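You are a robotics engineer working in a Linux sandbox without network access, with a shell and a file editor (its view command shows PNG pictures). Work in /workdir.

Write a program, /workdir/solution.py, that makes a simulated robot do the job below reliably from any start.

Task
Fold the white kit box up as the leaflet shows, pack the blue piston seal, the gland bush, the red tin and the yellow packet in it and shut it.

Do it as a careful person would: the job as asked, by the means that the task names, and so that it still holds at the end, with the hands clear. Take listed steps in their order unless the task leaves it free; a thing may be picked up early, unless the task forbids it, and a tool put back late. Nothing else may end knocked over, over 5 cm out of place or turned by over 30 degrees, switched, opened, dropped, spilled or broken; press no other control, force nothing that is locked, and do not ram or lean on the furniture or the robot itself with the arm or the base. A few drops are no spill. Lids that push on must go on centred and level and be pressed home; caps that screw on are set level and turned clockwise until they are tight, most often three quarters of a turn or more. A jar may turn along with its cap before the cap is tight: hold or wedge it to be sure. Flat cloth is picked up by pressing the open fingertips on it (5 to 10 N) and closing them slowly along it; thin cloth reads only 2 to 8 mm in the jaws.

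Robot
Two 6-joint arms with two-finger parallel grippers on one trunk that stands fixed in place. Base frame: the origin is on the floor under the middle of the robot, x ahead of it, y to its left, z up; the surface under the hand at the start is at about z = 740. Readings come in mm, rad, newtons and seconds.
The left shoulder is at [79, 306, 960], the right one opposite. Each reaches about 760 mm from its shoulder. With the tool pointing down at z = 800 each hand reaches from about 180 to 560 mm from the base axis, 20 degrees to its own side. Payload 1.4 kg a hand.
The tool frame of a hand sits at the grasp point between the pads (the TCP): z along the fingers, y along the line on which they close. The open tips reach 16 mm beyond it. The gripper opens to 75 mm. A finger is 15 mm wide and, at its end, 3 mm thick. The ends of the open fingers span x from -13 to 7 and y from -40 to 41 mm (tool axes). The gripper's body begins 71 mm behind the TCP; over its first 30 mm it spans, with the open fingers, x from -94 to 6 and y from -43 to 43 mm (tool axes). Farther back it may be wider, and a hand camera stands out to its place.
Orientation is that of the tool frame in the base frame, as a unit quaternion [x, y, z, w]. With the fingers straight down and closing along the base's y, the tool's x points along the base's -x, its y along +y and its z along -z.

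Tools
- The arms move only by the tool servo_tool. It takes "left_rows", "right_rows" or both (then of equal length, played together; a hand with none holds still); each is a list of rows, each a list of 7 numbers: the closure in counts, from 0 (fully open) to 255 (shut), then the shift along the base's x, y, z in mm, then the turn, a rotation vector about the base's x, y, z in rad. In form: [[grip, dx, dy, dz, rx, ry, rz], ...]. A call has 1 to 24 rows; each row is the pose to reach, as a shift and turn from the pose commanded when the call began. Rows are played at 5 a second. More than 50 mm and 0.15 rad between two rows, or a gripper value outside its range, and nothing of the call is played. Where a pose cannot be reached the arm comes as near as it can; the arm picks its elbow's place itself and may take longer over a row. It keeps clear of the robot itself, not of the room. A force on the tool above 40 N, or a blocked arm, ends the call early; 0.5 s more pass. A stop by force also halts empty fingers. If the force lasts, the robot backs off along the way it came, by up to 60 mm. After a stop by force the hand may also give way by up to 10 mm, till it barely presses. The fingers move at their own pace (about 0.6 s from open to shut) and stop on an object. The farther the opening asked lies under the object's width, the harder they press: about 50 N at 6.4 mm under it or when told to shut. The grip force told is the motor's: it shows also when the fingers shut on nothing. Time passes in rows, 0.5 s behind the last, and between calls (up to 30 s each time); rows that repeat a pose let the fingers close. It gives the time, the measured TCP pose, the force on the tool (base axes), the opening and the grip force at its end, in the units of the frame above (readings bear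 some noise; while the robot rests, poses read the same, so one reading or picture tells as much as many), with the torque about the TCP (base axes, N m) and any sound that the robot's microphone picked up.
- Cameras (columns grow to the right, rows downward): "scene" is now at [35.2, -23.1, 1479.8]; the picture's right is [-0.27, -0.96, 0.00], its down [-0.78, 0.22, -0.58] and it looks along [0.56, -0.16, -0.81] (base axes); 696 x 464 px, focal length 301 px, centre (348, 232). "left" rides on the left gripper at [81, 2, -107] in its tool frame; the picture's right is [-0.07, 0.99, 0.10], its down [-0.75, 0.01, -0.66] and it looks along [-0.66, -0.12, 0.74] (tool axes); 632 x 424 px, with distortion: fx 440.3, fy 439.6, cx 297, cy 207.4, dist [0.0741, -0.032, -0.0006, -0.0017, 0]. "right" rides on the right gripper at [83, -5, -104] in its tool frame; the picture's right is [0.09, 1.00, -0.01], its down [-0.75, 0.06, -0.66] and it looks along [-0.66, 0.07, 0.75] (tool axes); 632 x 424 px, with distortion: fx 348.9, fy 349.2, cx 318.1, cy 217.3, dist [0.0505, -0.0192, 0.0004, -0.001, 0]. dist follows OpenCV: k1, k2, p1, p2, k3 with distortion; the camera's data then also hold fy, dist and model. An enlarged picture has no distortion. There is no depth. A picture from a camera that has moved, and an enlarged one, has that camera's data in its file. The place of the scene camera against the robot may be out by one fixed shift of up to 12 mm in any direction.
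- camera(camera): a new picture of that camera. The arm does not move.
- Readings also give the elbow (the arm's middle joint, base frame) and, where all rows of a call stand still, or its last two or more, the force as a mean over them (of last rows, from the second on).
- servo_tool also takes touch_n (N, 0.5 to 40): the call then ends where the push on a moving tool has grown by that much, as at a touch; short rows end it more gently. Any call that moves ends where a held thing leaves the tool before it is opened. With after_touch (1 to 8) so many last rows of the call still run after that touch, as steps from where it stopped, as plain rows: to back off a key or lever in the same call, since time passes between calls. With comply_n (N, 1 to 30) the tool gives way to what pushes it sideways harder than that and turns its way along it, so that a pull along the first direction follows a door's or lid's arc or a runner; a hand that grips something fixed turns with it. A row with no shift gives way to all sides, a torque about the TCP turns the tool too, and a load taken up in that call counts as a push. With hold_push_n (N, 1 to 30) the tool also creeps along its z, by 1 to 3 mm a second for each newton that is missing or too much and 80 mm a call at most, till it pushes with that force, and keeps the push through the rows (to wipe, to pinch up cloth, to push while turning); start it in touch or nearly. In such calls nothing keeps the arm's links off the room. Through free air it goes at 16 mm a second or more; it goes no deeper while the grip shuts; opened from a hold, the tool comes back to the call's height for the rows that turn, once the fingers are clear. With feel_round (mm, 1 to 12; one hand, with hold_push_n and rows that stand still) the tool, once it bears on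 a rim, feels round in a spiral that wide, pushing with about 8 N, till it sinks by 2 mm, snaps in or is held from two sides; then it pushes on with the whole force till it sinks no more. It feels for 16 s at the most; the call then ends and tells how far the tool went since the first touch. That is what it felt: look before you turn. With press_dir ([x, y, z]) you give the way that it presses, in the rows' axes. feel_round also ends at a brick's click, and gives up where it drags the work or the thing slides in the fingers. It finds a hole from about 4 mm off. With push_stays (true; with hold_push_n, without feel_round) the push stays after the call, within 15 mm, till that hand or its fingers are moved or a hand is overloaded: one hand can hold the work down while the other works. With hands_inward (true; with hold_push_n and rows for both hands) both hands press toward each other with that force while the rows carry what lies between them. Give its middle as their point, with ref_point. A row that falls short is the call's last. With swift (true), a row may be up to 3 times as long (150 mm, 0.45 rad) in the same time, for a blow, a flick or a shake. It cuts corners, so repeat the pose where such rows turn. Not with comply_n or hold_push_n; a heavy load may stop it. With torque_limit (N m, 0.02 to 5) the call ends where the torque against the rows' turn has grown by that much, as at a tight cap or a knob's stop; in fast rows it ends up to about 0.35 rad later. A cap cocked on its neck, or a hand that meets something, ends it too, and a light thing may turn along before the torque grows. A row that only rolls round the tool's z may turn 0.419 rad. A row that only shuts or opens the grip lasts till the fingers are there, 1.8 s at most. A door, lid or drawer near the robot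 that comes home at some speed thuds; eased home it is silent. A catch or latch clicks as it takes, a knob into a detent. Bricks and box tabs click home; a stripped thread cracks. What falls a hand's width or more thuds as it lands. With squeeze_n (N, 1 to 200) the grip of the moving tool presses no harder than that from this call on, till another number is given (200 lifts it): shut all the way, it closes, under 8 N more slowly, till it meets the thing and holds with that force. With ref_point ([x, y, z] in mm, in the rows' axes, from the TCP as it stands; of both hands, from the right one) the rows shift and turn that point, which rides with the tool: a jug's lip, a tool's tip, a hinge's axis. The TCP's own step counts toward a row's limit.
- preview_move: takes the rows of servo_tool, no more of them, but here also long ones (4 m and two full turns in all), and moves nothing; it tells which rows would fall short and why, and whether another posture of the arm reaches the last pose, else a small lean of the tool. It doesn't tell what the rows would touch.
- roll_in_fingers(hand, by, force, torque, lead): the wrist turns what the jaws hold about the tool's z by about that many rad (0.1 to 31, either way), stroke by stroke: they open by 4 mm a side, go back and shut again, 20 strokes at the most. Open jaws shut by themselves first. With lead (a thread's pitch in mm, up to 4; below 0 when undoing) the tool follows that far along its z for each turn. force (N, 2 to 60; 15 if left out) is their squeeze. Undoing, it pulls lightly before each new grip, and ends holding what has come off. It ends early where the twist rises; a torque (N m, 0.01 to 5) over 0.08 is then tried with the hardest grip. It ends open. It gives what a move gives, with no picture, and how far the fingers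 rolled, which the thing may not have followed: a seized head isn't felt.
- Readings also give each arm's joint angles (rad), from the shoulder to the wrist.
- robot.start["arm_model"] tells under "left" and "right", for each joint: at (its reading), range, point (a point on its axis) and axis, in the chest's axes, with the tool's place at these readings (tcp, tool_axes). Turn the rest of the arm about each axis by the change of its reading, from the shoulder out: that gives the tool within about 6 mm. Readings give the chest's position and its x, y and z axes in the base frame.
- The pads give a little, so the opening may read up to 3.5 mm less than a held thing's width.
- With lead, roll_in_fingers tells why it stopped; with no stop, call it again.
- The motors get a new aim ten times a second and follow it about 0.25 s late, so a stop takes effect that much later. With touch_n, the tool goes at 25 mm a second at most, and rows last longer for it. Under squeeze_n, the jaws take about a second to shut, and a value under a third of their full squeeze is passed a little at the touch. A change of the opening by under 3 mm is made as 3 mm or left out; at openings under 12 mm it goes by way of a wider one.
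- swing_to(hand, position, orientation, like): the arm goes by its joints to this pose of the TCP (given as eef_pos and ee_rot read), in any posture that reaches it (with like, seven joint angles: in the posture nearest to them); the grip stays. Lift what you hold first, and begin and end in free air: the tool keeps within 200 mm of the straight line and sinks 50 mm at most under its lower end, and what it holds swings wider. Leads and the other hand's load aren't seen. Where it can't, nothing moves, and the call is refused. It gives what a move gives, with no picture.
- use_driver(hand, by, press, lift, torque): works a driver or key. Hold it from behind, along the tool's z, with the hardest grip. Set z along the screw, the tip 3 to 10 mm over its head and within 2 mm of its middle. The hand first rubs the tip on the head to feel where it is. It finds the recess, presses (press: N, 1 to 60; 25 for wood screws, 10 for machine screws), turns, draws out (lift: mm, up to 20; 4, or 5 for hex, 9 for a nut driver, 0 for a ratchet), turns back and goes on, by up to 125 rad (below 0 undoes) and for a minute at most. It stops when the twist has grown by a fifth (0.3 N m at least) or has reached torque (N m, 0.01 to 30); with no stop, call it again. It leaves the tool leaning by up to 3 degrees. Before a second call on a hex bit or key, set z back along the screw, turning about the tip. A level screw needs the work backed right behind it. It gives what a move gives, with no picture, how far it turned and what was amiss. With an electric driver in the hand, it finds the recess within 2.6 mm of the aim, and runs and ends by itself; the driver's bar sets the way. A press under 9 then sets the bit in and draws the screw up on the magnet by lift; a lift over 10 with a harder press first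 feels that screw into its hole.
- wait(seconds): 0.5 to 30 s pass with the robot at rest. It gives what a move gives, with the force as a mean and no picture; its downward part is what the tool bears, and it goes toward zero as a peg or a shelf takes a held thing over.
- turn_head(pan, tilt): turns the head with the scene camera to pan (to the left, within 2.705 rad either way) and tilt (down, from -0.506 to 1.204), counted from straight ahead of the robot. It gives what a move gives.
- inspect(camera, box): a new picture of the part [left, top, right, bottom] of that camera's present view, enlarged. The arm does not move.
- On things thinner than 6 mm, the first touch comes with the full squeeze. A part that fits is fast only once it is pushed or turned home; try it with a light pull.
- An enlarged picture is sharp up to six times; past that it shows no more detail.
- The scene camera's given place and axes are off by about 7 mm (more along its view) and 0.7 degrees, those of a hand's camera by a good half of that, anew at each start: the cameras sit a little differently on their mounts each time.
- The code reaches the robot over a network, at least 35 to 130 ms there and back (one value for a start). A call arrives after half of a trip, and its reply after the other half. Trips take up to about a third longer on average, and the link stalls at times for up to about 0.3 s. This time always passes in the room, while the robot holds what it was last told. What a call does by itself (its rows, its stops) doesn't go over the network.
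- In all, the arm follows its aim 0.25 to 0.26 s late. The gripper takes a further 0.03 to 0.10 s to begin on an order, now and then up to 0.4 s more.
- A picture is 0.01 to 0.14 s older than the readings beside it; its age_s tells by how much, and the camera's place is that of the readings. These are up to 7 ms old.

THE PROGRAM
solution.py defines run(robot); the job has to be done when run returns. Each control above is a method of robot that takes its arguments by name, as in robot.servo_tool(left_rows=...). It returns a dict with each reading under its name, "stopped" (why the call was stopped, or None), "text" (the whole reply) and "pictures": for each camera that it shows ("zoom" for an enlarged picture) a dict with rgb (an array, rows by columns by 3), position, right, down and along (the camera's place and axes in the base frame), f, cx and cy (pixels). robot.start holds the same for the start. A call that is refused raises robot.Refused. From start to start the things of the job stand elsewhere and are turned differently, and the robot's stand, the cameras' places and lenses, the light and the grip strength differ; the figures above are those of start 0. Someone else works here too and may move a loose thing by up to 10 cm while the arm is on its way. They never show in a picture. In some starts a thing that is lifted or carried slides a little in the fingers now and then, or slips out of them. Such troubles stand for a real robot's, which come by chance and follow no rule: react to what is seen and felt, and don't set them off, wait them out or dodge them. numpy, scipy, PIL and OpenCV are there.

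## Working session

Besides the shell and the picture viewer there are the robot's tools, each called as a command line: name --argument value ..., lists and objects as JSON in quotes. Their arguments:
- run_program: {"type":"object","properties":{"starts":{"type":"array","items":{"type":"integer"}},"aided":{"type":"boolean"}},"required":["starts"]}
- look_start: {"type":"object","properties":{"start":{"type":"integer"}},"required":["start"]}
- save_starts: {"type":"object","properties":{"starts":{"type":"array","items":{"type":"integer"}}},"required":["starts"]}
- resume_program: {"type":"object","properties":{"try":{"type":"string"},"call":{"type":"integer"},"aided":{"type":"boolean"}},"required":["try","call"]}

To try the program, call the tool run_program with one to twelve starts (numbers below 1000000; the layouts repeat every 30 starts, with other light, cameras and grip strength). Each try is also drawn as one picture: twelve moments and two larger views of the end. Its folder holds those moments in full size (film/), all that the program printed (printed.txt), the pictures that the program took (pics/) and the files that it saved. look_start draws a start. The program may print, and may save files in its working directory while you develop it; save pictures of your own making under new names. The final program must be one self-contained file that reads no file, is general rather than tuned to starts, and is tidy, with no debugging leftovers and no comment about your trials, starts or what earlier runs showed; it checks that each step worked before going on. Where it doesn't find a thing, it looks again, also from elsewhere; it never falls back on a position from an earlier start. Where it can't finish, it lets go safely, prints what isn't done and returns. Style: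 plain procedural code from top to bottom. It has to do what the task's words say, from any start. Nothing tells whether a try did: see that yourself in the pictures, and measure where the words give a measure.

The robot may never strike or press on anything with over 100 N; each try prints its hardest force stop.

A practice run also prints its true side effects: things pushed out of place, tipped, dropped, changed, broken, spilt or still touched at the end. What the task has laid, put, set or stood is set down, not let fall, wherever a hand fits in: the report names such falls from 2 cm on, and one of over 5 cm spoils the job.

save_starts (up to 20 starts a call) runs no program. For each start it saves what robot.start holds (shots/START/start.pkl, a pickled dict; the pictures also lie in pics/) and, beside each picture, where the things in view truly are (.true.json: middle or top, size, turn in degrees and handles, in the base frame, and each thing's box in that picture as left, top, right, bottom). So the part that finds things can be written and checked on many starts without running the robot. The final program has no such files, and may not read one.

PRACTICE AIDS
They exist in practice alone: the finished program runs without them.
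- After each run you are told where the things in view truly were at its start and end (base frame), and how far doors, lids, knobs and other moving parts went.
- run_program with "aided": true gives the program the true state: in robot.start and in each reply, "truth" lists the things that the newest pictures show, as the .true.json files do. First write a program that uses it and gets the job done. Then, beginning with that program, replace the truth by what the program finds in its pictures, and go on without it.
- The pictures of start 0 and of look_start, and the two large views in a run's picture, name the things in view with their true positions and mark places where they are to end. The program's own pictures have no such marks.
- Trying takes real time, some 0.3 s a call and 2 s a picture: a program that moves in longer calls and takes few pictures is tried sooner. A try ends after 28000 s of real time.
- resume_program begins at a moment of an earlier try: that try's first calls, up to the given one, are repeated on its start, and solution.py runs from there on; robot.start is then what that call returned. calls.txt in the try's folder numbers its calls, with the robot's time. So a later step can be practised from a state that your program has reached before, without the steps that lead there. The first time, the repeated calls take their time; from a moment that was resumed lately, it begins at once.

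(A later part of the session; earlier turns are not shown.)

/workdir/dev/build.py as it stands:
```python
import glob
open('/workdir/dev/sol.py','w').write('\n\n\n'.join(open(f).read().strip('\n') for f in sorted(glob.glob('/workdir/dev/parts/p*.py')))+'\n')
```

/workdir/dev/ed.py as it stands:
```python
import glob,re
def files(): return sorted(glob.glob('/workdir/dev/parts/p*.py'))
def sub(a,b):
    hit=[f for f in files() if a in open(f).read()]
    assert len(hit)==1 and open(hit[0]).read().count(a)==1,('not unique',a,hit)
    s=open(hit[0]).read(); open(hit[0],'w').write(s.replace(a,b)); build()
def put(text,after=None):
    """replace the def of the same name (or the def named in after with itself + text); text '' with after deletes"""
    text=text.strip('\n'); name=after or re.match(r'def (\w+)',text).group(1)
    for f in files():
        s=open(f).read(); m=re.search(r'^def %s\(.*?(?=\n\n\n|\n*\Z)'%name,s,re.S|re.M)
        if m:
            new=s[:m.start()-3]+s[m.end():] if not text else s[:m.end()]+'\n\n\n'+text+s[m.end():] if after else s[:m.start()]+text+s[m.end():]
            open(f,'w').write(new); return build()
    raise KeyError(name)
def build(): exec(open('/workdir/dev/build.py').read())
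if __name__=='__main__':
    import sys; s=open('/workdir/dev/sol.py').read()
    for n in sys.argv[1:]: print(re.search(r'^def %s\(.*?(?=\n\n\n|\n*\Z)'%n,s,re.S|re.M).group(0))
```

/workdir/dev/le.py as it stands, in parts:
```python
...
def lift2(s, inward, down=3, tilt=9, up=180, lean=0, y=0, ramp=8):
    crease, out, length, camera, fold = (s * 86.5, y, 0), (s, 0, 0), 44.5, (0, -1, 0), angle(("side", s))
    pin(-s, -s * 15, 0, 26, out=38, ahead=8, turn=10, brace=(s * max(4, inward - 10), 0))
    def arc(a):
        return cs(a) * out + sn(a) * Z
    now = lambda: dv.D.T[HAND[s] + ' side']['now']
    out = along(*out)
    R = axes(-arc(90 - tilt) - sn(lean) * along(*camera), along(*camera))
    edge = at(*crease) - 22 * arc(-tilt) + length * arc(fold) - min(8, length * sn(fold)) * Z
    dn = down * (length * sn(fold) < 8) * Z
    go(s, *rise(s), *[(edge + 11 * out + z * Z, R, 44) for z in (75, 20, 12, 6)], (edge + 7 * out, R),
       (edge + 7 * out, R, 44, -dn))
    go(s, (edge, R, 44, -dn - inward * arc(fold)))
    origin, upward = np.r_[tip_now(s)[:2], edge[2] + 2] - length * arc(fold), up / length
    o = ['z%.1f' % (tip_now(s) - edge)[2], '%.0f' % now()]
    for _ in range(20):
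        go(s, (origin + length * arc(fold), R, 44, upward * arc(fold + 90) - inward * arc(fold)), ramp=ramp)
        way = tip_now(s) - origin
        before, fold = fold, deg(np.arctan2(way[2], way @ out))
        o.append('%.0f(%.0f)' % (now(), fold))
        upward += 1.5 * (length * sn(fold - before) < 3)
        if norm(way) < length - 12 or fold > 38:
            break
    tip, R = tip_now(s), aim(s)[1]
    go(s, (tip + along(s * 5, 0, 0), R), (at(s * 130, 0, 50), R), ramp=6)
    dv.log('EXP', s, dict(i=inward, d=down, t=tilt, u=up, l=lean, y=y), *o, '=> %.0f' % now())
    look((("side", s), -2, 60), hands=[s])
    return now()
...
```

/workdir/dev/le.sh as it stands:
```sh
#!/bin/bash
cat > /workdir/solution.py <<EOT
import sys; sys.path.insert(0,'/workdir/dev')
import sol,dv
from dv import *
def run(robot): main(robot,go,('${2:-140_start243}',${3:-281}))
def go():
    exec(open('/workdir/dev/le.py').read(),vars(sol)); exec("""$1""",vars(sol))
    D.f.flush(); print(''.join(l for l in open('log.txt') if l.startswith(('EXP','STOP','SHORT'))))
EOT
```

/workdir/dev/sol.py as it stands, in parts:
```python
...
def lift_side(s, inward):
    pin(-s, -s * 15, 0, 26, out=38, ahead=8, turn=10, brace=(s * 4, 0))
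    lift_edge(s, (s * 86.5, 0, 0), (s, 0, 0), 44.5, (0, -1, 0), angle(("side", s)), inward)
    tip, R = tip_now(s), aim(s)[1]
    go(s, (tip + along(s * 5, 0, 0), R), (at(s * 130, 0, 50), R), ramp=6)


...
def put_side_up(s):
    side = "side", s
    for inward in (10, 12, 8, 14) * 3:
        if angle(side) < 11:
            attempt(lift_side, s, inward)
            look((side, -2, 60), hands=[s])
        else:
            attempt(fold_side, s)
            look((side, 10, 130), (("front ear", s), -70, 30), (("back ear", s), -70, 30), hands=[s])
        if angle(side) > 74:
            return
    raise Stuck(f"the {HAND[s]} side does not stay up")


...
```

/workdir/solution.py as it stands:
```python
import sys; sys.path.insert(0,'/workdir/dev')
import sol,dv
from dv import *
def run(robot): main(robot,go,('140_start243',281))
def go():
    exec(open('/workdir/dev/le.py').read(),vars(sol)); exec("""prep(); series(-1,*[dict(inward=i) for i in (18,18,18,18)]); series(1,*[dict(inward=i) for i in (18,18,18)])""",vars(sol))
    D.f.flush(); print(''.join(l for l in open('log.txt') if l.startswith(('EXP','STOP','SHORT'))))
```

resume_program --try "139_start243" --call 233 --aided true

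```text
start 243: the program ran to its end; ended at 303 s after 135 calls; force stops 0; side effects: sk box is still touched; picture: runs/145_start243/film.png
truly, at the start (base frame, mm): white kit box middle [428.0, -78.0, 732.0], turned -111.0 degrees; blue piston seal middle [380.0, -400.0, 739.0], turned 100.0 degrees; white kit box inside top [429.0, -78.0, 733.0], turned -111.0 degrees; gland bush middle [646.0, 59.0, 740.0], turned -36.0 degrees; red tin middle [365.0, -248.0, 739.0], turned 91.0 degrees; yellow packet middle [439.0, 130.0, 739.0], turned -179.0 degrees; white kit box right side middle [388.0, -179.0, 732.0], turned to 0.0 degrees (shut 90.0, open 0.0); white kit box right front ear middle [296.0, -144.0, 732.0], turned to -0.0 degrees (shut 90.0, open 0.0); white kit box right back ear middle [478.0, -214.0, 732.0], turned to 0.0 degrees (shut 90.0, open 0.0); white kit box front wall middle [337.0, -43.0, 732.0], turned to -0.0 degrees (shut 90.0, open 0.0); white kit box wall top middle [313.0, -33.0, 732.0], turned to -0.0 degrees (shut 90.0, open 0.0); white kit box inner wall middle [289.0, -24.0, 732.0], turned to -0.0 degrees (shut 90.0, open 0.0); white kit box back wall middle [518.0, -112.0, 732.0], turned to -0.0 degrees (shut 90.0, open 0.0); white kit box right lid wing middle [570.0, -239.0, 732.0], turned to 0.0 degrees (shut 90.0, open 0.0); white kit box left side middle [467.0, 24.0, 732.0], turned to 0.0 degrees (shut 90.0, open 0.0); white kit box lid middle [603.0, -145.0, 732.0], turned to 0.0 degrees (shut 90.0, open 0.0)
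truly, at the end (base frame, mm): white kit box middle [448.0, -121.0, 732.0], turned -105.0 degrees; blue piston seal middle [380.0, -400.0, 739.0], turned 100.0 degrees; white kit box inside top [449.0, -122.0, 733.0], turned -105.0 degrees; red tin middle [317.0, -318.0, 739.0], turned 110.0 degrees; yellow packet middle [410.0, 191.0, 739.0], turned 161.0 degrees; white kit box right side middle [420.0, -227.0, 734.0], turned to 6.5 degrees (shut 90.0, open 0.0); white kit box left side middle [475.0, -16.0, 732.0], turned to 0.2 degrees (shut 90.0, open 0.0); white kit box front wall middle [354.0, -97.0, 732.0], turned to 0.0 degrees (shut 90.0, open 0.0); white kit box back wall middle [541.0, -146.0, 732.0], turned to 0.0 degrees (shut 90.0, open 0.0); white kit box right front ear middle [324.0, -201.0, 734.0], turned to 0.0 degrees (shut 90.0, open 0.0); white kit box right back ear middle [513.0, -251.0, 734.0], turned to 0.0 degrees (shut 90.0, open 0.0); white kit box wall top middle [329.0, -90.0, 732.0], turned to 0.0 degrees (shut 90.0, open 0.0); white kit box left front ear middle [379.0, 9.0, 732.0], turned to 0.1 degrees (shut 90.0, open 0.0); white kit box left back ear middle [568.0, -40.0, 732.0], turned to 0.0 degrees (shut 90.0, open 0.0); white kit box inner wall middle [304.0, -84.0, 732.0], turned to -0.0 degrees (shut 90.0, open 0.0); white kit box lid middle [630.0, -169.0, 732.0], turned to -0.0 degrees (shut 90.0, open 0.0)
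truly, parts that move: white kit box right side turns from 90 (shut) to 0 (open) degrees: 0 at the start, 0 to 25.4 on the way, 6.5 at the end; white kit box right front ear turns from 90 (shut) to 0 (open) degrees: -0 at the start, -0 to -0 on the way, 0 at the end; white kit box right back ear turns from 90 (shut) to 0 (open) degrees: 0 at the start, 0 to 0 on the way, 0 at the end; white kit box front wall turns from 90 (shut) to 0 (open) degrees: -0 at the start, -0 to -0 on the way, 0 at the end; white kit box wall top turns from 90 (shut) to 0 (open) degrees: -0 at the start, -0 to -0 on the way, 0 at the end; white kit box inner wall turns from 90 (shut) to 0 (open) degrees: -0 at the start, -0 to -0 on the way, -0 at the end; white kit box back wall turns from 90 (shut) to 0 (open) degrees: -0 at the start, -0 to -0 on the way, 0 at the end; white kit box right lid wing turns from 90 (shut) to 0 (open) degrees: 0 at the start, 0 to 0 on the way, 0 at the end
EXP -1 {'i': 10, 'd': 3, 't': 9, 'u': 180, 'l': 5, 'y': 0} z2.8 0 9(12) 0(23) 0(130) => 0
EXP -1 {'i': 12, 'd': 3, 't': 9, 'u': 180, 'l': 5, 'y': 0} z1.6 -0 -0(4) 9(14) 0(128) => 0
EXP -1 {'i': 14, 'd': 3, 't': 9, 'u': 180, 'l': 5, 'y': 0} z3.8 0 8(11) 10(13) 14(18) 0(143) => 0
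EXP -1 {'i': 10, 'd': 3, 't': 9, 'u': 180, 'l': -5, 'y': 0} z3.9 -0 5(10) 13(18) 0(132) => 0
EXP -1 {'i': 12, 'd': 3, 't': 9, 'u': 180, 'l': -5, 'y': 0} z3.9 -0 7(12) 0(129) => 0
EXP -1 {'i': 14, 'd': 3, 't': 9, 'u': 180, 'l': -5, 'y': 0} z4.3 -0 1(7) 8(13) 11(16) 0(139) => 0
EXP 1 {'i': 10, 'd': 3, 't': 9, 'u': 180, 'l': 5, 'y': 0} z2.5 -0 2(4) 4(7) 10(13) 14(17) 15(18) 18(22) 25(29) 6(122) => 6
```

```bash
cd /workdir && dev/le.sh 'prep(); series(-1,*[dict(inward=i,tilt=4) for i in (10,12,14)],*[dict(inward=i,lean=-5) for i in (10,12,14)]); series(1,*[dict(inward=i,tilt=4) for i in (10,12,14)])'
```

```text
(no output)
```

resume_program --try "139_start243" --call 233 --aided true

```text
start 243: the program ran to its end; ended at 290 s after 117 calls; force stops 0; side effects: sk box is still touched; picture: runs/146_start243/film.png
truly, at the start (base frame, mm): white kit box middle [428.0, -78.0, 732.0], turned -111.0 degrees; blue piston seal middle [380.0, -400.0, 739.0], turned 100.0 degrees; white kit box inside top [429.0, -78.0, 733.0], turned -111.0 degrees; gland bush middle [646.0, 59.0, 740.0], turned -36.0 degrees; red tin middle [365.0, -248.0, 739.0], turned 91.0 degrees; yellow packet middle [439.0, 130.0, 739.0], turned -179.0 degrees; white kit box right side middle [388.0, -179.0, 732.0], turned to 0.0 degrees (shut 90.0, open 0.0); white kit box right front ear middle [296.0, -144.0, 732.0], turned to -0.0 degrees (shut 90.0, open 0.0); white kit box right back ear middle [478.0, -214.0, 732.0], turned to 0.0 degrees (shut 90.0, open 0.0); white kit box front wall middle [337.0, -43.0, 732.0], turned to -0.0 degrees (shut 90.0, open 0.0); white kit box wall top middle [313.0, -33.0, 732.0], turned to -0.0 degrees (shut 90.0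, open 0.0); white kit box inner wall middle [289.0, -24.0, 732.0], turned to -0.0 degrees (shut 90.0, open 0.0); white kit box back wall middle [518.0, -112.0, 732.0], turned to -0.0 degrees (shut 90.0, open 0.0); white kit box right lid wing middle [570.0, -239.0, 732.0], turned to 0.0 degrees (shut 90.0, open 0.0); white kit box left side middle [467.0, 24.0, 732.0], turned to 0.0 degrees (shut 90.0, open 0.0); white kit box lid middle [603.0, -145.0, 732.0], turned to 0.0 degrees (shut 90.0, open 0.0)
truly, at the end (base frame, mm): white kit box middle [447.0, -121.0, 732.0], turned -105.0 degrees; blue piston seal middle [380.0, -400.0, 739.0], turned 100.0 degrees; white kit box inside top [449.0, -122.0, 733.0], turned -105.0 degrees; red tin middle [317.0, -318.0, 739.0], turned 110.0 degrees; yellow packet middle [410.0, 191.0, 739.0], turned 161.0 degrees; white kit box right side middle [421.0, -220.0, 749.0], turned to 47.1 degrees (shut 90.0, open 0.0); white kit box left side middle [473.0, -23.0, 749.0], turned to 47.2 degrees (shut 90.0, open 0.0); white kit box front wall middle [353.0, -97.0, 732.0], turned to 0.0 degrees (shut 90.0, open 0.0); white kit box back wall middle [540.0, -146.0, 732.0], turned to 0.0 degrees (shut 90.0, open 0.0); white kit box right back ear middle [514.0, -244.0, 748.0], turned to 0.0 degrees (shut 90.0, open 0.0); white kit box right front ear middle [325.0, -195.0, 748.0], turned to 0.0 degrees (shut 90.0, open 0.0); white kit box left back ear middle [566.0, -47.0, 748.0], turned to 0.0 degrees (shut 90.0, open 0.0); white kit box left front ear middle [377.0, 2.0, 748.0], turned to 0.2 degrees (shut 90.0, open 0.0); white kit box wall top middle [328.0, -90.0, 732.0], turned to 0.0 degrees (shut 90.0, open 0.0); white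 kit box inner wall middle [304.0, -84.0, 732.0], turned to -0.0 degrees (shut 90.0, open 0.0); white kit box lid middle [629.0, -169.0, 732.0], turned to -0.0 degrees (shut 90.0, open 0.0)
truly, parts that move: white kit box right side turns from 90 (shut) to 0 (open) degrees: 0 at the start, 0 to 67.1 on the way, 47.1 at the end; white kit box right front ear turns from 90 (shut) to 0 (open) degrees: -0 at the start, -0 to -0 on the way, 0 at the end; white kit box right back ear turns from 90 (shut) to 0 (open) degrees: 0 at the start, 0 to 0 on the way, 0 at the end; white kit box front wall turns from 90 (shut) to 0 (open) degrees: -0 at the start, -0 to -0 on the way, 0 at the end; white kit box wall top turns from 90 (shut) to 0 (open) degrees: -0 at the start, -0 to -0 on the way, 0 at the end; white kit box inner wall turns from 90 (shut) to 0 (open) degrees: -0 at the start, -0 to -0 on the way, -0 at the end; white kit box back wall turns from 90 (shut) to 0 (open) degrees: -0 at the start, -0 to -0 on the way, 0 at the end; white kit box right lid wing turns from 90 (shut) to 0 (open) degrees: 0 at the start, 0 to 0 on the way, 0 at the end
EXP -1 {'i': 10, 'd': 3, 't': 4, 'u': 180, 'l': 0, 'y': 0} z4.0 -0 6(10) 12(16) 12(16) 0(133) => 0
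EXP -1 {'i': 12, 'd': 3, 't': 4, 'u': 180, 'l': 0, 'y': 0} z3.5 -0 0(4) 4(9) 9(14) 11(15) 0(136) => 0
EXP -1 {'i': 14, 'd': 3, 't': 4, 'u': 180, 'l': 0, 'y': 0} z4.5 -0 3(7) 10(15) 12(17) 23(27) 5(139) => 5
EXP -1 {'i': 10, 'd': 3, 't': 9, 'u': 180, 'l': -5, 'y': 0} z2.3 5 7(11) 12(18) 18(23) 22(27) 22(27) 92(88) => 47
EXP 1 {'i': 10, 'd': 3, 't': 4, 'u': 180, 'l': 0, 'y': 0} z1.8 0 1(2) 4(5) 13(15) 17(19) 33(35) 62(63) => 47
```

```bash
cd /workdir && cp dev/good_139.py solution.py; python3 dev/ed.py lift_front | cut -c1-130; grep -n "lift_edge(" solution.py
```

```text
def lift_front(s, inward):
    """Lift the front panels by their edge and swing them upright, so that they spring back half way."""
    pin(-s, -s * 10, 20, 25, out=37, ahead=-2, turn=27, brace=(0, -3))
    fold = lift_edge(s, (s * 14, -74, 0), (0, -1, 0), 93.5, (s, 0, 0), angle("front"), inward, lean=9)
    if fold:
        go(s, *[(at(s * 14, -52 - 92 * cs(a), 92 * sn(a) - 2), tool([-s * sn(a / 4), sn(9), -1], [s, 0, 0]), 44,
                 2 * along(0, sn(a), cs(a)) + 4 * along(0, cs(a), -sn(a))) for a in np.linspace(fold, 92, 6)], speed=12)
    tip, R = tip_now(s) if fold else aim(s)[0], aim(s)[1]
    go(s, (tip + along(0, -5, 5), R), (tip + along(0, -20, 25), R), speed=15, ramp=6)
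1392:def lift_edge(s, crease, out, length, camera, fold, inward, lean=0):
1441:    lift_edge(s, (s * 86.5, 0, 0), (s, 0, 0), 44.5, (0, -1, 0), angle(("side", s)), inward)
1492:    fold = lift_edge(s, (s * 14, -74, 0), (0, -1, 0), 93.5, (s, 0, 0), angle("front"), inward, lean=9)
```

```bash
cd /workdir; sed -i 's/brace=(s \* 4, 0))/brace=(s * max(4, inward - 10), 0))/' dev/le.py; dev/le.sh 'prep(); series(-1,*[dict(inward=i) for i in (18,18,18,18)]); series(1,*[dict(inward=i) for i in (18,18,18)])'
```

```text
(no output)
```

resume_program --try "139_start243" --call 233 --aided true

```text
start 243: the program ran to its end; ended at 275 s after 87 calls; force stops 0; side effects: sk box is still touched; picture: runs/147_start243/film.png
truly, at the start (base frame, mm): white kit box middle [428.0, -78.0, 732.0], turned -111.0 degrees; blue piston seal middle [380.0, -400.0, 739.0], turned 100.0 degrees; white kit box inside top [429.0, -78.0, 733.0], turned -111.0 degrees; gland bush middle [646.0, 59.0, 740.0], turned -36.0 degrees; red tin middle [365.0, -248.0, 739.0], turned 91.0 degrees; yellow packet middle [439.0, 130.0, 739.0], turned -179.0 degrees; white kit box right side middle [388.0, -179.0, 732.0], turned to 0.0 degrees (shut 90.0, open 0.0); white kit box right front ear middle [296.0, -144.0, 732.0], turned to -0.0 degrees (shut 90.0, open 0.0); white kit box right back ear middle [478.0, -214.0, 732.0], turned to 0.0 degrees (shut 90.0, open 0.0); white kit box front wall middle [337.0, -43.0, 732.0], turned to -0.0 degrees (shut 90.0, open 0.0); white kit box wall top middle [313.0, -33.0, 732.0], turned to -0.0 degrees (shut 90.0, open 0.0); white kit box inner wall middle [289.0, -24.0, 732.0], turned to -0.0 degrees (shut 90.0,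 open 0.0); white kit box back wall middle [518.0, -112.0, 732.0], turned to -0.0 degrees (shut 90.0, open 0.0); white kit box right lid wing middle [570.0, -239.0, 732.0], turned to 0.0 degrees (shut 90.0, open 0.0); white kit box left side middle [467.0, 24.0, 732.0], turned to 0.0 degrees (shut 90.0, open 0.0); white kit box lid middle [603.0, -145.0, 732.0], turned to 0.0 degrees (shut 90.0, open 0.0)
truly, at the end (base frame, mm): white kit box middle [447.0, -122.0, 732.0], turned -105.0 degrees; blue piston seal middle [380.0, -400.0, 739.0], turned 100.0 degrees; white kit box inside top [449.0, -123.0, 733.0], turned -105.0 degrees; red tin middle [317.0, -318.0, 739.0], turned 110.0 degrees; yellow packet middle [410.0, 191.0, 739.0], turned 161.0 degrees; white kit box right side middle [423.0, -214.0, 753.0], turned to 69.1 degrees (shut 90.0, open 0.0); white kit box left side middle [473.0, -22.0, 746.0], turned to 38.9 degrees (shut 90.0, open 0.0); white kit box front wall middle [354.0, -98.0, 732.0], turned to 0.0 degrees (shut 90.0, open 0.0); white kit box back wall middle [541.0, -147.0, 732.0], turned to 0.0 degrees (shut 90.0, open 0.0); white kit box right front ear middle [327.0, -190.0, 753.0], turned to -1.4 degrees (shut 90.0, open 0.0); white kit box right back ear middle [516.0, -239.0, 753.0], turned to -1.4 degrees (shut 90.0, open 0.0); white kit box left back ear middle [566.0, -46.0, 746.0], turned to 0.0 degrees (shut 90.0, open 0.0); white kit box wall top middle [329.0, -92.0, 732.0], turned to 0.0 degrees (shut 90.0, open 0.0); white kit box left front ear middle [377.0, 3.0, 746.0], turned to 0.2 degrees (shut 90.0, open 0.0); white kit box inner wall middle [304.0, -85.0, 732.0], turned to 0.0 degrees (shut 90.0, open 0.0); white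 kit box lid middle [629.0, -170.0, 732.0], turned to -0.0 degrees (shut 90.0, open 0.0)
truly, parts that move: white kit box right side turns from 90 (shut) to 0 (open) degrees: 0 at the start, 0 to 134.7 on the way, 69.1 at the end; white kit box right front ear turns from 90 (shut) to 0 (open) degrees: -0 at the start, -1.4 to -0 on the way, -1.4 at the end; white kit box right back ear turns from 90 (shut) to 0 (open) degrees: 0 at the start, -1.4 to 0 on the way, -1.4 at the end; white kit box front wall turns from 90 (shut) to 0 (open) degrees: -0 at the start, -0 to -0 on the way, 0 at the end; white kit box wall top turns from 90 (shut) to 0 (open) degrees: -0 at the start, -0 to -0 on the way, 0 at the end; white kit box inner wall turns from 90 (shut) to 0 (open) degrees: -0 at the start, -0 to -0 on the way, 0 at the end; white kit box back wall turns from 90 (shut) to 0 (open) degrees: -0 at the start, -0 to -0 on the way, 0 at the end; white kit box right lid wing turns from 90 (shut) to 0 (open) degrees: 0 at the start, 0 to 0 on the way, 0 at the end
EXP -1 {'i': 18, 'd': 3, 't': 9, 'u': 180, 'l': 0, 'y': 0} z4.4 0 8(13) 11(15) 18(23) 19(24) 53(117) => 39
STOP 338 stopped in row 1 (right hand): the arm was blocked; the commanded pose is now the measured one
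EXP stuck stopped in row 1 (right hand): the arm was blocked; the commanded pose is now the measured one
EXP 1 {'i': 18, 'd': 3, 't': 9, 'u': 180, 'l': 0, 'y': 0} z3.2 9 18(10) 35(28) 134(118) => 69
```

```bash
cd /workdir && dev/le.sh 'prep(); series(-1,*[dict(inward=i,up=320) for i in (14,14,17,17)]); series(1,*[dict(inward=i,up=320) for i in (14,14,17)])'
```

```text
(no output)
```

resume_program --try "139_start243" --call 233 --aided true

```text
start 243: the program ran to its end; ended at 267 s after 75 calls; force stops 0; side effects: sk box is still touched; picture: runs/148_start243/film.png
truly, at the start (base frame, mm): white kit box middle [428.0, -78.0, 732.0], turned -111.0 degrees; blue piston seal middle [380.0, -400.0, 739.0], turned 100.0 degrees; white kit box inside top [429.0, -78.0, 733.0], turned -111.0 degrees; gland bush middle [646.0, 59.0, 740.0], turned -36.0 degrees; red tin middle [365.0, -248.0, 739.0], turned 91.0 degrees; yellow packet middle [439.0, 130.0, 739.0], turned -179.0 degrees; white kit box right side middle [388.0, -179.0, 732.0], turned to 0.0 degrees (shut 90.0, open 0.0); white kit box right front ear middle [296.0, -144.0, 732.0], turned to -0.0 degrees (shut 90.0, open 0.0); white kit box right back ear middle [478.0, -214.0, 732.0], turned to 0.0 degrees (shut 90.0, open 0.0); white kit box front wall middle [337.0, -43.0, 732.0], turned to -0.0 degrees (shut 90.0, open 0.0); white kit box wall top middle [313.0, -33.0, 732.0], turned to -0.0 degrees (shut 90.0, open 0.0); white kit box inner wall middle [289.0, -24.0, 732.0], turned to -0.0 degrees (shut 90.0, open 0.0); white kit box back wall middle [518.0, -112.0, 732.0], turned to -0.0 degrees (shut 90.0, open 0.0); white kit box right lid wing middle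 [570.0, -239.0, 732.0], turned to 0.0 degrees (shut 90.0, open 0.0); white kit box left side middle [467.0, 24.0, 732.0], turned to 0.0 degrees (shut 90.0, open 0.0); white kit box lid middle [603.0, -145.0, 732.0], turned to 0.0 degrees (shut 90.0, open 0.0)
truly, at the end (base frame, mm): white kit box middle [447.0, -126.0, 732.0], turned -107.0 degrees; blue piston seal middle [380.0, -400.0, 739.0], turned 100.0 degrees; white kit box inside top [449.0, -127.0, 733.0], turned -107.0 degrees; red tin middle [317.0, -318.0, 739.0], turned 110.0 degrees; white kit box right side middle [416.0, -231.0, 736.0], turned to 9.2 degrees (shut 90.0, open 0.0); white kit box left side middle [476.0, -29.0, 749.0], turned to 47.7 degrees (shut 90.0, open 0.0); white kit box back wall middle [540.0, -154.0, 732.0], turned to 0.0 degrees (shut 90.0, open 0.0); white kit box front wall middle [354.0, -99.0, 732.0], turned to 0.1 degrees (shut 90.0, open 0.0); white kit box right back ear middle [508.0, -258.0, 735.0], turned to 0.1 degrees (shut 90.0, open 0.0); white kit box right front ear middle [321.0, -202.0, 736.0], turned to 0.1 degrees (shut 90.0, open 0.0); white kit box left back ear middle [568.0, -56.0, 748.0], turned to 0.0 degrees (shut 90.0, open 0.0); white kit box wall top middle [330.0, -91.0, 732.0], turned to 0.0 degrees (shut 90.0, open 0.0); white kit box left front ear middle [381.0, 0.0, 749.0], turned to 0.1 degrees (shut 90.0, open 0.0); white kit box inner wall middle [305.0, -84.0, 732.0], turned to 0.0 degrees (shut 90.0, open 0.0); white kit box lid middle [628.0, -180.0, 732.0], turned to -0.0 degrees (shut 90.0, open 0.0); white kit box right lid wing middle [602.0, -275.0, 732.0], turned to 0.0 degrees (shut 90.0, open 0.0)
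truly, parts that move: white kit box right side turns from 90 (shut) to 0 (open) degrees: 0 at the start, 0 to 30 on the way, 9.2 at the end; white kit box right front ear turns from 90 (shut) to 0 (open) degrees: -0 at the start, -0 to 0.1 on the way, 0.1 at the end; white kit box right back ear turns from 90 (shut) to 0 (open) degrees: 0 at the start, 0 to 0.1 on the way, 0.1 at the end; white kit box front wall turns from 90 (shut) to 0 (open) degrees: -0 at the start, -0 to 0.1 on the way, 0.1 at the end; white kit box wall top turns from 90 (shut) to 0 (open) degrees: -0 at the start, -0 to -0 on the way, 0 at the end; white kit box inner wall turns from 90 (shut) to 0 (open) degrees: -0 at the start, -0 to -0 on the way, 0 at the end; white kit box back wall turns from 90 (shut) to 0 (open) degrees: -0 at the start, -0 to -0 on the way, 0 at the end; white kit box right lid wing turns from 90 (shut) to 0 (open) degrees: 0 at the start, 0 to 0 on the way, 0 at the end
EXP -1 {'i': 14, 'd': 3, 't': 9, 'u': 320, 'l': 0, 'y': 0} z3.6 -0 4(8) 0(141) => 0
EXP -1 {'i': 14, 'd': 3, 't': 9, 'u': 320, 'l': 0, 'y': 0} z3.5 0 2(142) => 2
EXP -1 {'i': 17, 'd': 3, 't': 9, 'u': 320, 'l': 0, 'y': 0} z4.2 1 33(44) => 48
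EXP 1 {'i': 14, 'd': 3, 't': 9, 'u': 320, 'l': 0, 'y': 0} z2.6 -0 8(10) 15(19) 24(27) 30(33) 9(133) => 9
```

```bash
cd /workdir && cp dev/good_139.py solution.py
```

```text
(no output)
```

```bash
cd /workdir/dev && cat > /tmp/e.py <<'EOF'
from ed import *
sub("turn=10, brace=(s * 4, 0))\n    lift_edge", "turn=10, brace=(s * max(4, inward - 10), 0))\n    lift_edge")
sub("for inward in (10, 12, 8, 14) * 3:", "for inward in (10, 12, 14, 17, 15, 18) * 3:")
EOF
PYTHONPATH=. python3 /tmp/e.py; cd .. ; diff dev/sol.py dev/good_139.py; cp dev/sol.py dev/cand_149.py; sed -i "s/('EXP','STOP','SHORT')/('EXP','STOP','SHORT','LIFT','PRINT')/" dev/le.sh; dev/le.sh 'dv.fold_hooks(); dv.lift_hooks(); prep(); put_side_up(-1); put_side_up(1); let_go()'
```

```text
1440c1440
<     pin(-s, -s * 15, 0, 26, out=38, ahead=8, turn=10, brace=(s * max(4, inward - 10), 0))
---
>     pin(-s, -s * 15, 0, 26, out=38, ahead=8, turn=10, brace=(s * 4, 0))
1899c1899
<     for inward in (10, 12, 14, 17, 15, 18) * 3:
---
>     for inward in (10, 12, 8, 14) * 3:
```

resume_program --try "139_start243" --call 233 --aided true

```text
start 243: the program ran to its end; ended at 373 s after 231 calls; force stops 0; side effects: none; picture: runs/149_start243/film.png
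truly, at the start (base frame, mm): white kit box middle [428.0, -78.0, 732.0], turned -111.0 degrees; blue piston seal middle [380.0, -400.0, 739.0], turned 100.0 degrees; white kit box inside top [429.0, -78.0, 733.0], turned -111.0 degrees; gland bush middle [646.0, 59.0, 740.0], turned -36.0 degrees; red tin middle [365.0, -248.0, 739.0], turned 91.0 degrees; yellow packet middle [439.0, 130.0, 739.0], turned -179.0 degrees; white kit box right side middle [388.0, -179.0, 732.0], turned to 0.0 degrees (shut 90.0, open 0.0); white kit box right front ear middle [296.0, -144.0, 732.0], turned to -0.0 degrees (shut 90.0, open 0.0); white kit box right back ear middle [478.0, -214.0, 732.0], turned to 0.0 degrees (shut 90.0, open 0.0); white kit box front wall middle [337.0, -43.0, 732.0], turned to -0.0 degrees (shut 90.0, open 0.0); white kit box wall top middle [313.0, -33.0, 732.0], turned to -0.0 degrees (shut 90.0, open 0.0); white kit box inner wall middle [289.0, -24.0, 732.0], turned to -0.0 degrees (shut 90.0, open 0.0); white kit box back wall middle [518.0, -112.0, 732.0], turned to -0.0 degrees (shut 90.0, open 0.0); white kit box right lid wing middle [570.0, -239.0, 732.0], turned to 0.0 degrees (shut 90.0, open 0.0); white kit box left side middle [467.0, 24.0, 732.0], turned to 0.0 degrees (shut 90.0, open 0.0); white kit box lid middle [603.0, -145.0, 732.0], turned to 0.0 degrees (shut 90.0, open 0.0)
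truly, at the end (base frame, mm): white kit box middle [447.0, -127.0, 732.0], turned -106.0 degrees; blue piston seal middle [380.0, -400.0, 739.0], turned 100.0 degrees; white kit box inside top [448.0, -127.0, 733.0], turned -106.0 degrees; red tin middle [317.0, -318.0, 739.0], turned 110.0 degrees; yellow packet middle [410.0, 191.0, 739.0], turned 161.0 degrees; white kit box left side middle [470.0, -44.0, 755.0], turned to 90.7 degrees (shut 90.0, open 0.0); white kit box left front ear middle [385.0, -1.0, 755.0], turned to -39.3 degrees (shut 90.0, open 0.0); white kit box left back ear middle [561.0, -52.0, 755.0], turned to -39.3 degrees (shut 90.0, open 0.0); white kit box front wall middle [354.0, -101.0, 732.0], turned to 0.0 degrees (shut 90.0, open 0.0); white kit box back wall middle [540.0, -153.0, 732.0], turned to -0.0 degrees (shut 90.0, open 0.0); white kit box right side middle [424.0, -210.0, 755.0], turned to 90.9 degrees (shut 90.0, open 0.0); white kit box wall top middle [329.0, -94.0, 732.0], turned to -0.0 degrees (shut 90.0, open 0.0); white kit box right front ear middle [329.0, -202.0, 755.0], turned to -40.0 degrees (shut 90.0, open 0.0); white kit box inner wall middle [304.0, -87.0, 732.0], turned to -0.0 degrees (shut 90.0, open 0.0); white kit box right back ear middle [506.0, -250.0, 755.0], turned to -40.0 degrees (shut 90.0, open 0.0); white kit box lid middle [628.0, -177.0, 732.0], turned to 0.0 degrees (shut 90.0, open 0.0)
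truly, parts that move: white kit box right side turns from 90 (shut) to 0 (open) degrees: 0 at the start, 0 to 161.2 on the way, 90.9 at the end; white kit box right front ear turns from 90 (shut) to 0 (open) degrees: -0 at the start, -78.9 to -0 on the way, -40 at the end; white kit box right back ear turns from 90 (shut) to 0 (open) degrees: 0 at the start, -78.9 to 0.1 on the way, -40 at the end; white kit box front wall turns from 90 (shut) to 0 (open) degrees: -0 at the start, -0 to 0.1 on the way, 0 at the end; white kit box wall top turns from 90 (shut) to 0 (open) degrees: -0 at the start, -0 to -0 on the way, -0 at the end; white kit box inner wall turns from 90 (shut) to 0 (open) degrees: -0 at the start, -0 to -0 on the way, -0 at the end; white kit box back wall turns from 90 (shut) to 0 (open) degrees: -0 at the start, -0 to -0 on the way, -0 at the end; white kit box right lid wing turns from 90 (shut) to 0 (open) degrees: 0 at the start, 0 to 0 on the way, 0 at the end
LIFT 10 0 8 12 -0
LIFT 12 8 12 0
LIFT 14 1 2 13 0
LIFT 17 1
LIFT 15 6 20 24 28 9
LIFT 18 9 25 28 132
LIFT 10 4 6 12 15 21 8
LIFT 12 12 15 23 26 37
```

```bash
cd /workdir && dev/le.sh 'dv.fold_hooks(); dv.lift_hooks(); prep(); calibrate(); put_side_up(-1); put_side_up(1); let_go()'
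```

```text
(no output)
```

resume_program --try "139_start243" --call 233 --aided true

```text
start 243: the program ran to its end; ended at 384 s after 243 calls; force stops 0; side effects: none; picture: runs/150_start243/film.png
truly, at the start (base frame, mm): white kit box middle [428.0, -78.0, 732.0], turned -111.0 degrees; blue piston seal middle [380.0, -400.0, 739.0], turned 100.0 degrees; white kit box inside top [429.0, -78.0, 733.0], turned -111.0 degrees; gland bush middle [646.0, 59.0, 740.0], turned -36.0 degrees; red tin middle [365.0, -248.0, 739.0], turned 91.0 degrees; yellow packet middle [439.0, 130.0, 739.0], turned -179.0 degrees; white kit box right side middle [388.0, -179.0, 732.0], turned to 0.0 degrees (shut 90.0, open 0.0); white kit box right front ear middle [296.0, -144.0, 732.0], turned to -0.0 degrees (shut 90.0, open 0.0); white kit box right back ear middle [478.0, -214.0, 732.0], turned to 0.0 degrees (shut 90.0, open 0.0); white kit box front wall middle [337.0, -43.0, 732.0], turned to -0.0 degrees (shut 90.0, open 0.0); white kit box wall top middle [313.0, -33.0, 732.0], turned to -0.0 degrees (shut 90.0, open 0.0); white kit box inner wall middle [289.0, -24.0, 732.0], turned to -0.0 degrees (shut 90.0, open 0.0); white kit box back wall middle [518.0, -112.0, 732.0], turned to -0.0 degrees (shut 90.0, open 0.0); white kit box right lid wing middle [570.0, -239.0, 732.0], turned to 0.0 degrees (shut 90.0, open 0.0); white kit box left side middle [467.0, 24.0, 732.0], turned to 0.0 degrees (shut 90.0, open 0.0); white kit box lid middle [603.0, -145.0, 732.0], turned to 0.0 degrees (shut 90.0, open 0.0)
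truly, at the end (base frame, mm): white kit box middle [448.0, -120.0, 732.0], turned -105.0 degrees; blue piston seal middle [380.0, -400.0, 739.0], turned 100.0 degrees; white kit box inside top [450.0, -121.0, 733.0], turned -105.0 degrees; gland bush middle [396.0, 285.0, 740.0], turned -32.0 degrees; red tin middle [317.0, -318.0, 739.0], turned 110.0 degrees; yellow packet middle [410.0, 191.0, 739.0], turned 161.0 degrees; white kit box left side middle [471.0, -37.0, 755.0], turned to 89.7 degrees (shut 90.0, open 0.0); white kit box left front ear middle [385.0, 5.0, 754.0], turned to -38.8 degrees (shut 90.0, open 0.0); white kit box left back ear middle [562.0, -45.0, 754.0], turned to -38.9 degrees (shut 90.0, open 0.0); white kit box front wall middle [355.0, -95.0, 732.0], turned to 0.0 degrees (shut 90.0, open 0.0); white kit box back wall middle [542.0, -145.0, 732.0], turned to -0.0 degrees (shut 90.0, open 0.0); white kit box right side middle [426.0, -203.0, 755.0], turned to 91.6 degrees (shut 90.0, open 0.0); white kit box wall top middle [330.0, -89.0, 732.0], turned to -0.0 degrees (shut 90.0, open 0.0); white kit box right front ear middle [332.0, -197.0, 755.0], turned to -39.8 degrees (shut 90.0, open 0.0); white kit box inner wall middle [305.0, -82.0, 732.0], turned to -0.0 degrees (shut 90.0, open 0.0); white kit box right back ear middle [509.0, -242.0, 755.0], turned to -39.8 degrees (shut 90.0, open 0.0)
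truly, parts that move: white kit box right side turns from 90 (shut) to 0 (open) degrees: 0 at the start, 0 to 160.8 on the way, 91.6 at the end; white kit box right front ear turns from 90 (shut) to 0 (open) degrees: -0 at the start, -78.4 to -0 on the way, -39.8 at the end; white kit box right back ear turns from 90 (shut) to 0 (open) degrees: 0 at the start, -78.4 to 0.1 on the way, -39.8 at the end; white kit box front wall turns from 90 (shut) to 0 (open) degrees: -0 at the start, -0 to -0 on the way, 0 at the end; white kit box wall top turns from 90 (shut) to 0 (open) degrees: -0 at the start, -0 to -0 on the way, -0 at the end; white kit box inner wall turns from 90 (shut) to 0 (open) degrees: -0 at the start, -0 to -0 on the way, -0 at the end; white kit box back wall turns from 90 (shut) to 0 (open) degrees: -0 at the start, -0 to -0 on the way, -0 at the end; white kit box right lid wing turns from 90 (shut) to 0 (open) degrees: 0 at the start, 0 to 0 on the way, 0 at the end
LIFT 10 1 0
LIFT 12 6 10 12 0
LIFT 14 9 11 14 0
LIFT 17 1 18 41
LIFT 10 4 5 11 14 20 26 9
LIFT 12 13 16 24 32 34 74
```

```bash
cd /workdir && cp dev/good_139.py solution.py
```

```text
(no output)
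```

```bash
cd /workdir && cp dev/cand_149.py solution.py && df -h /workdir | tail -1
```

```text
/dev/vda        252G   28G   54G  35% /
```

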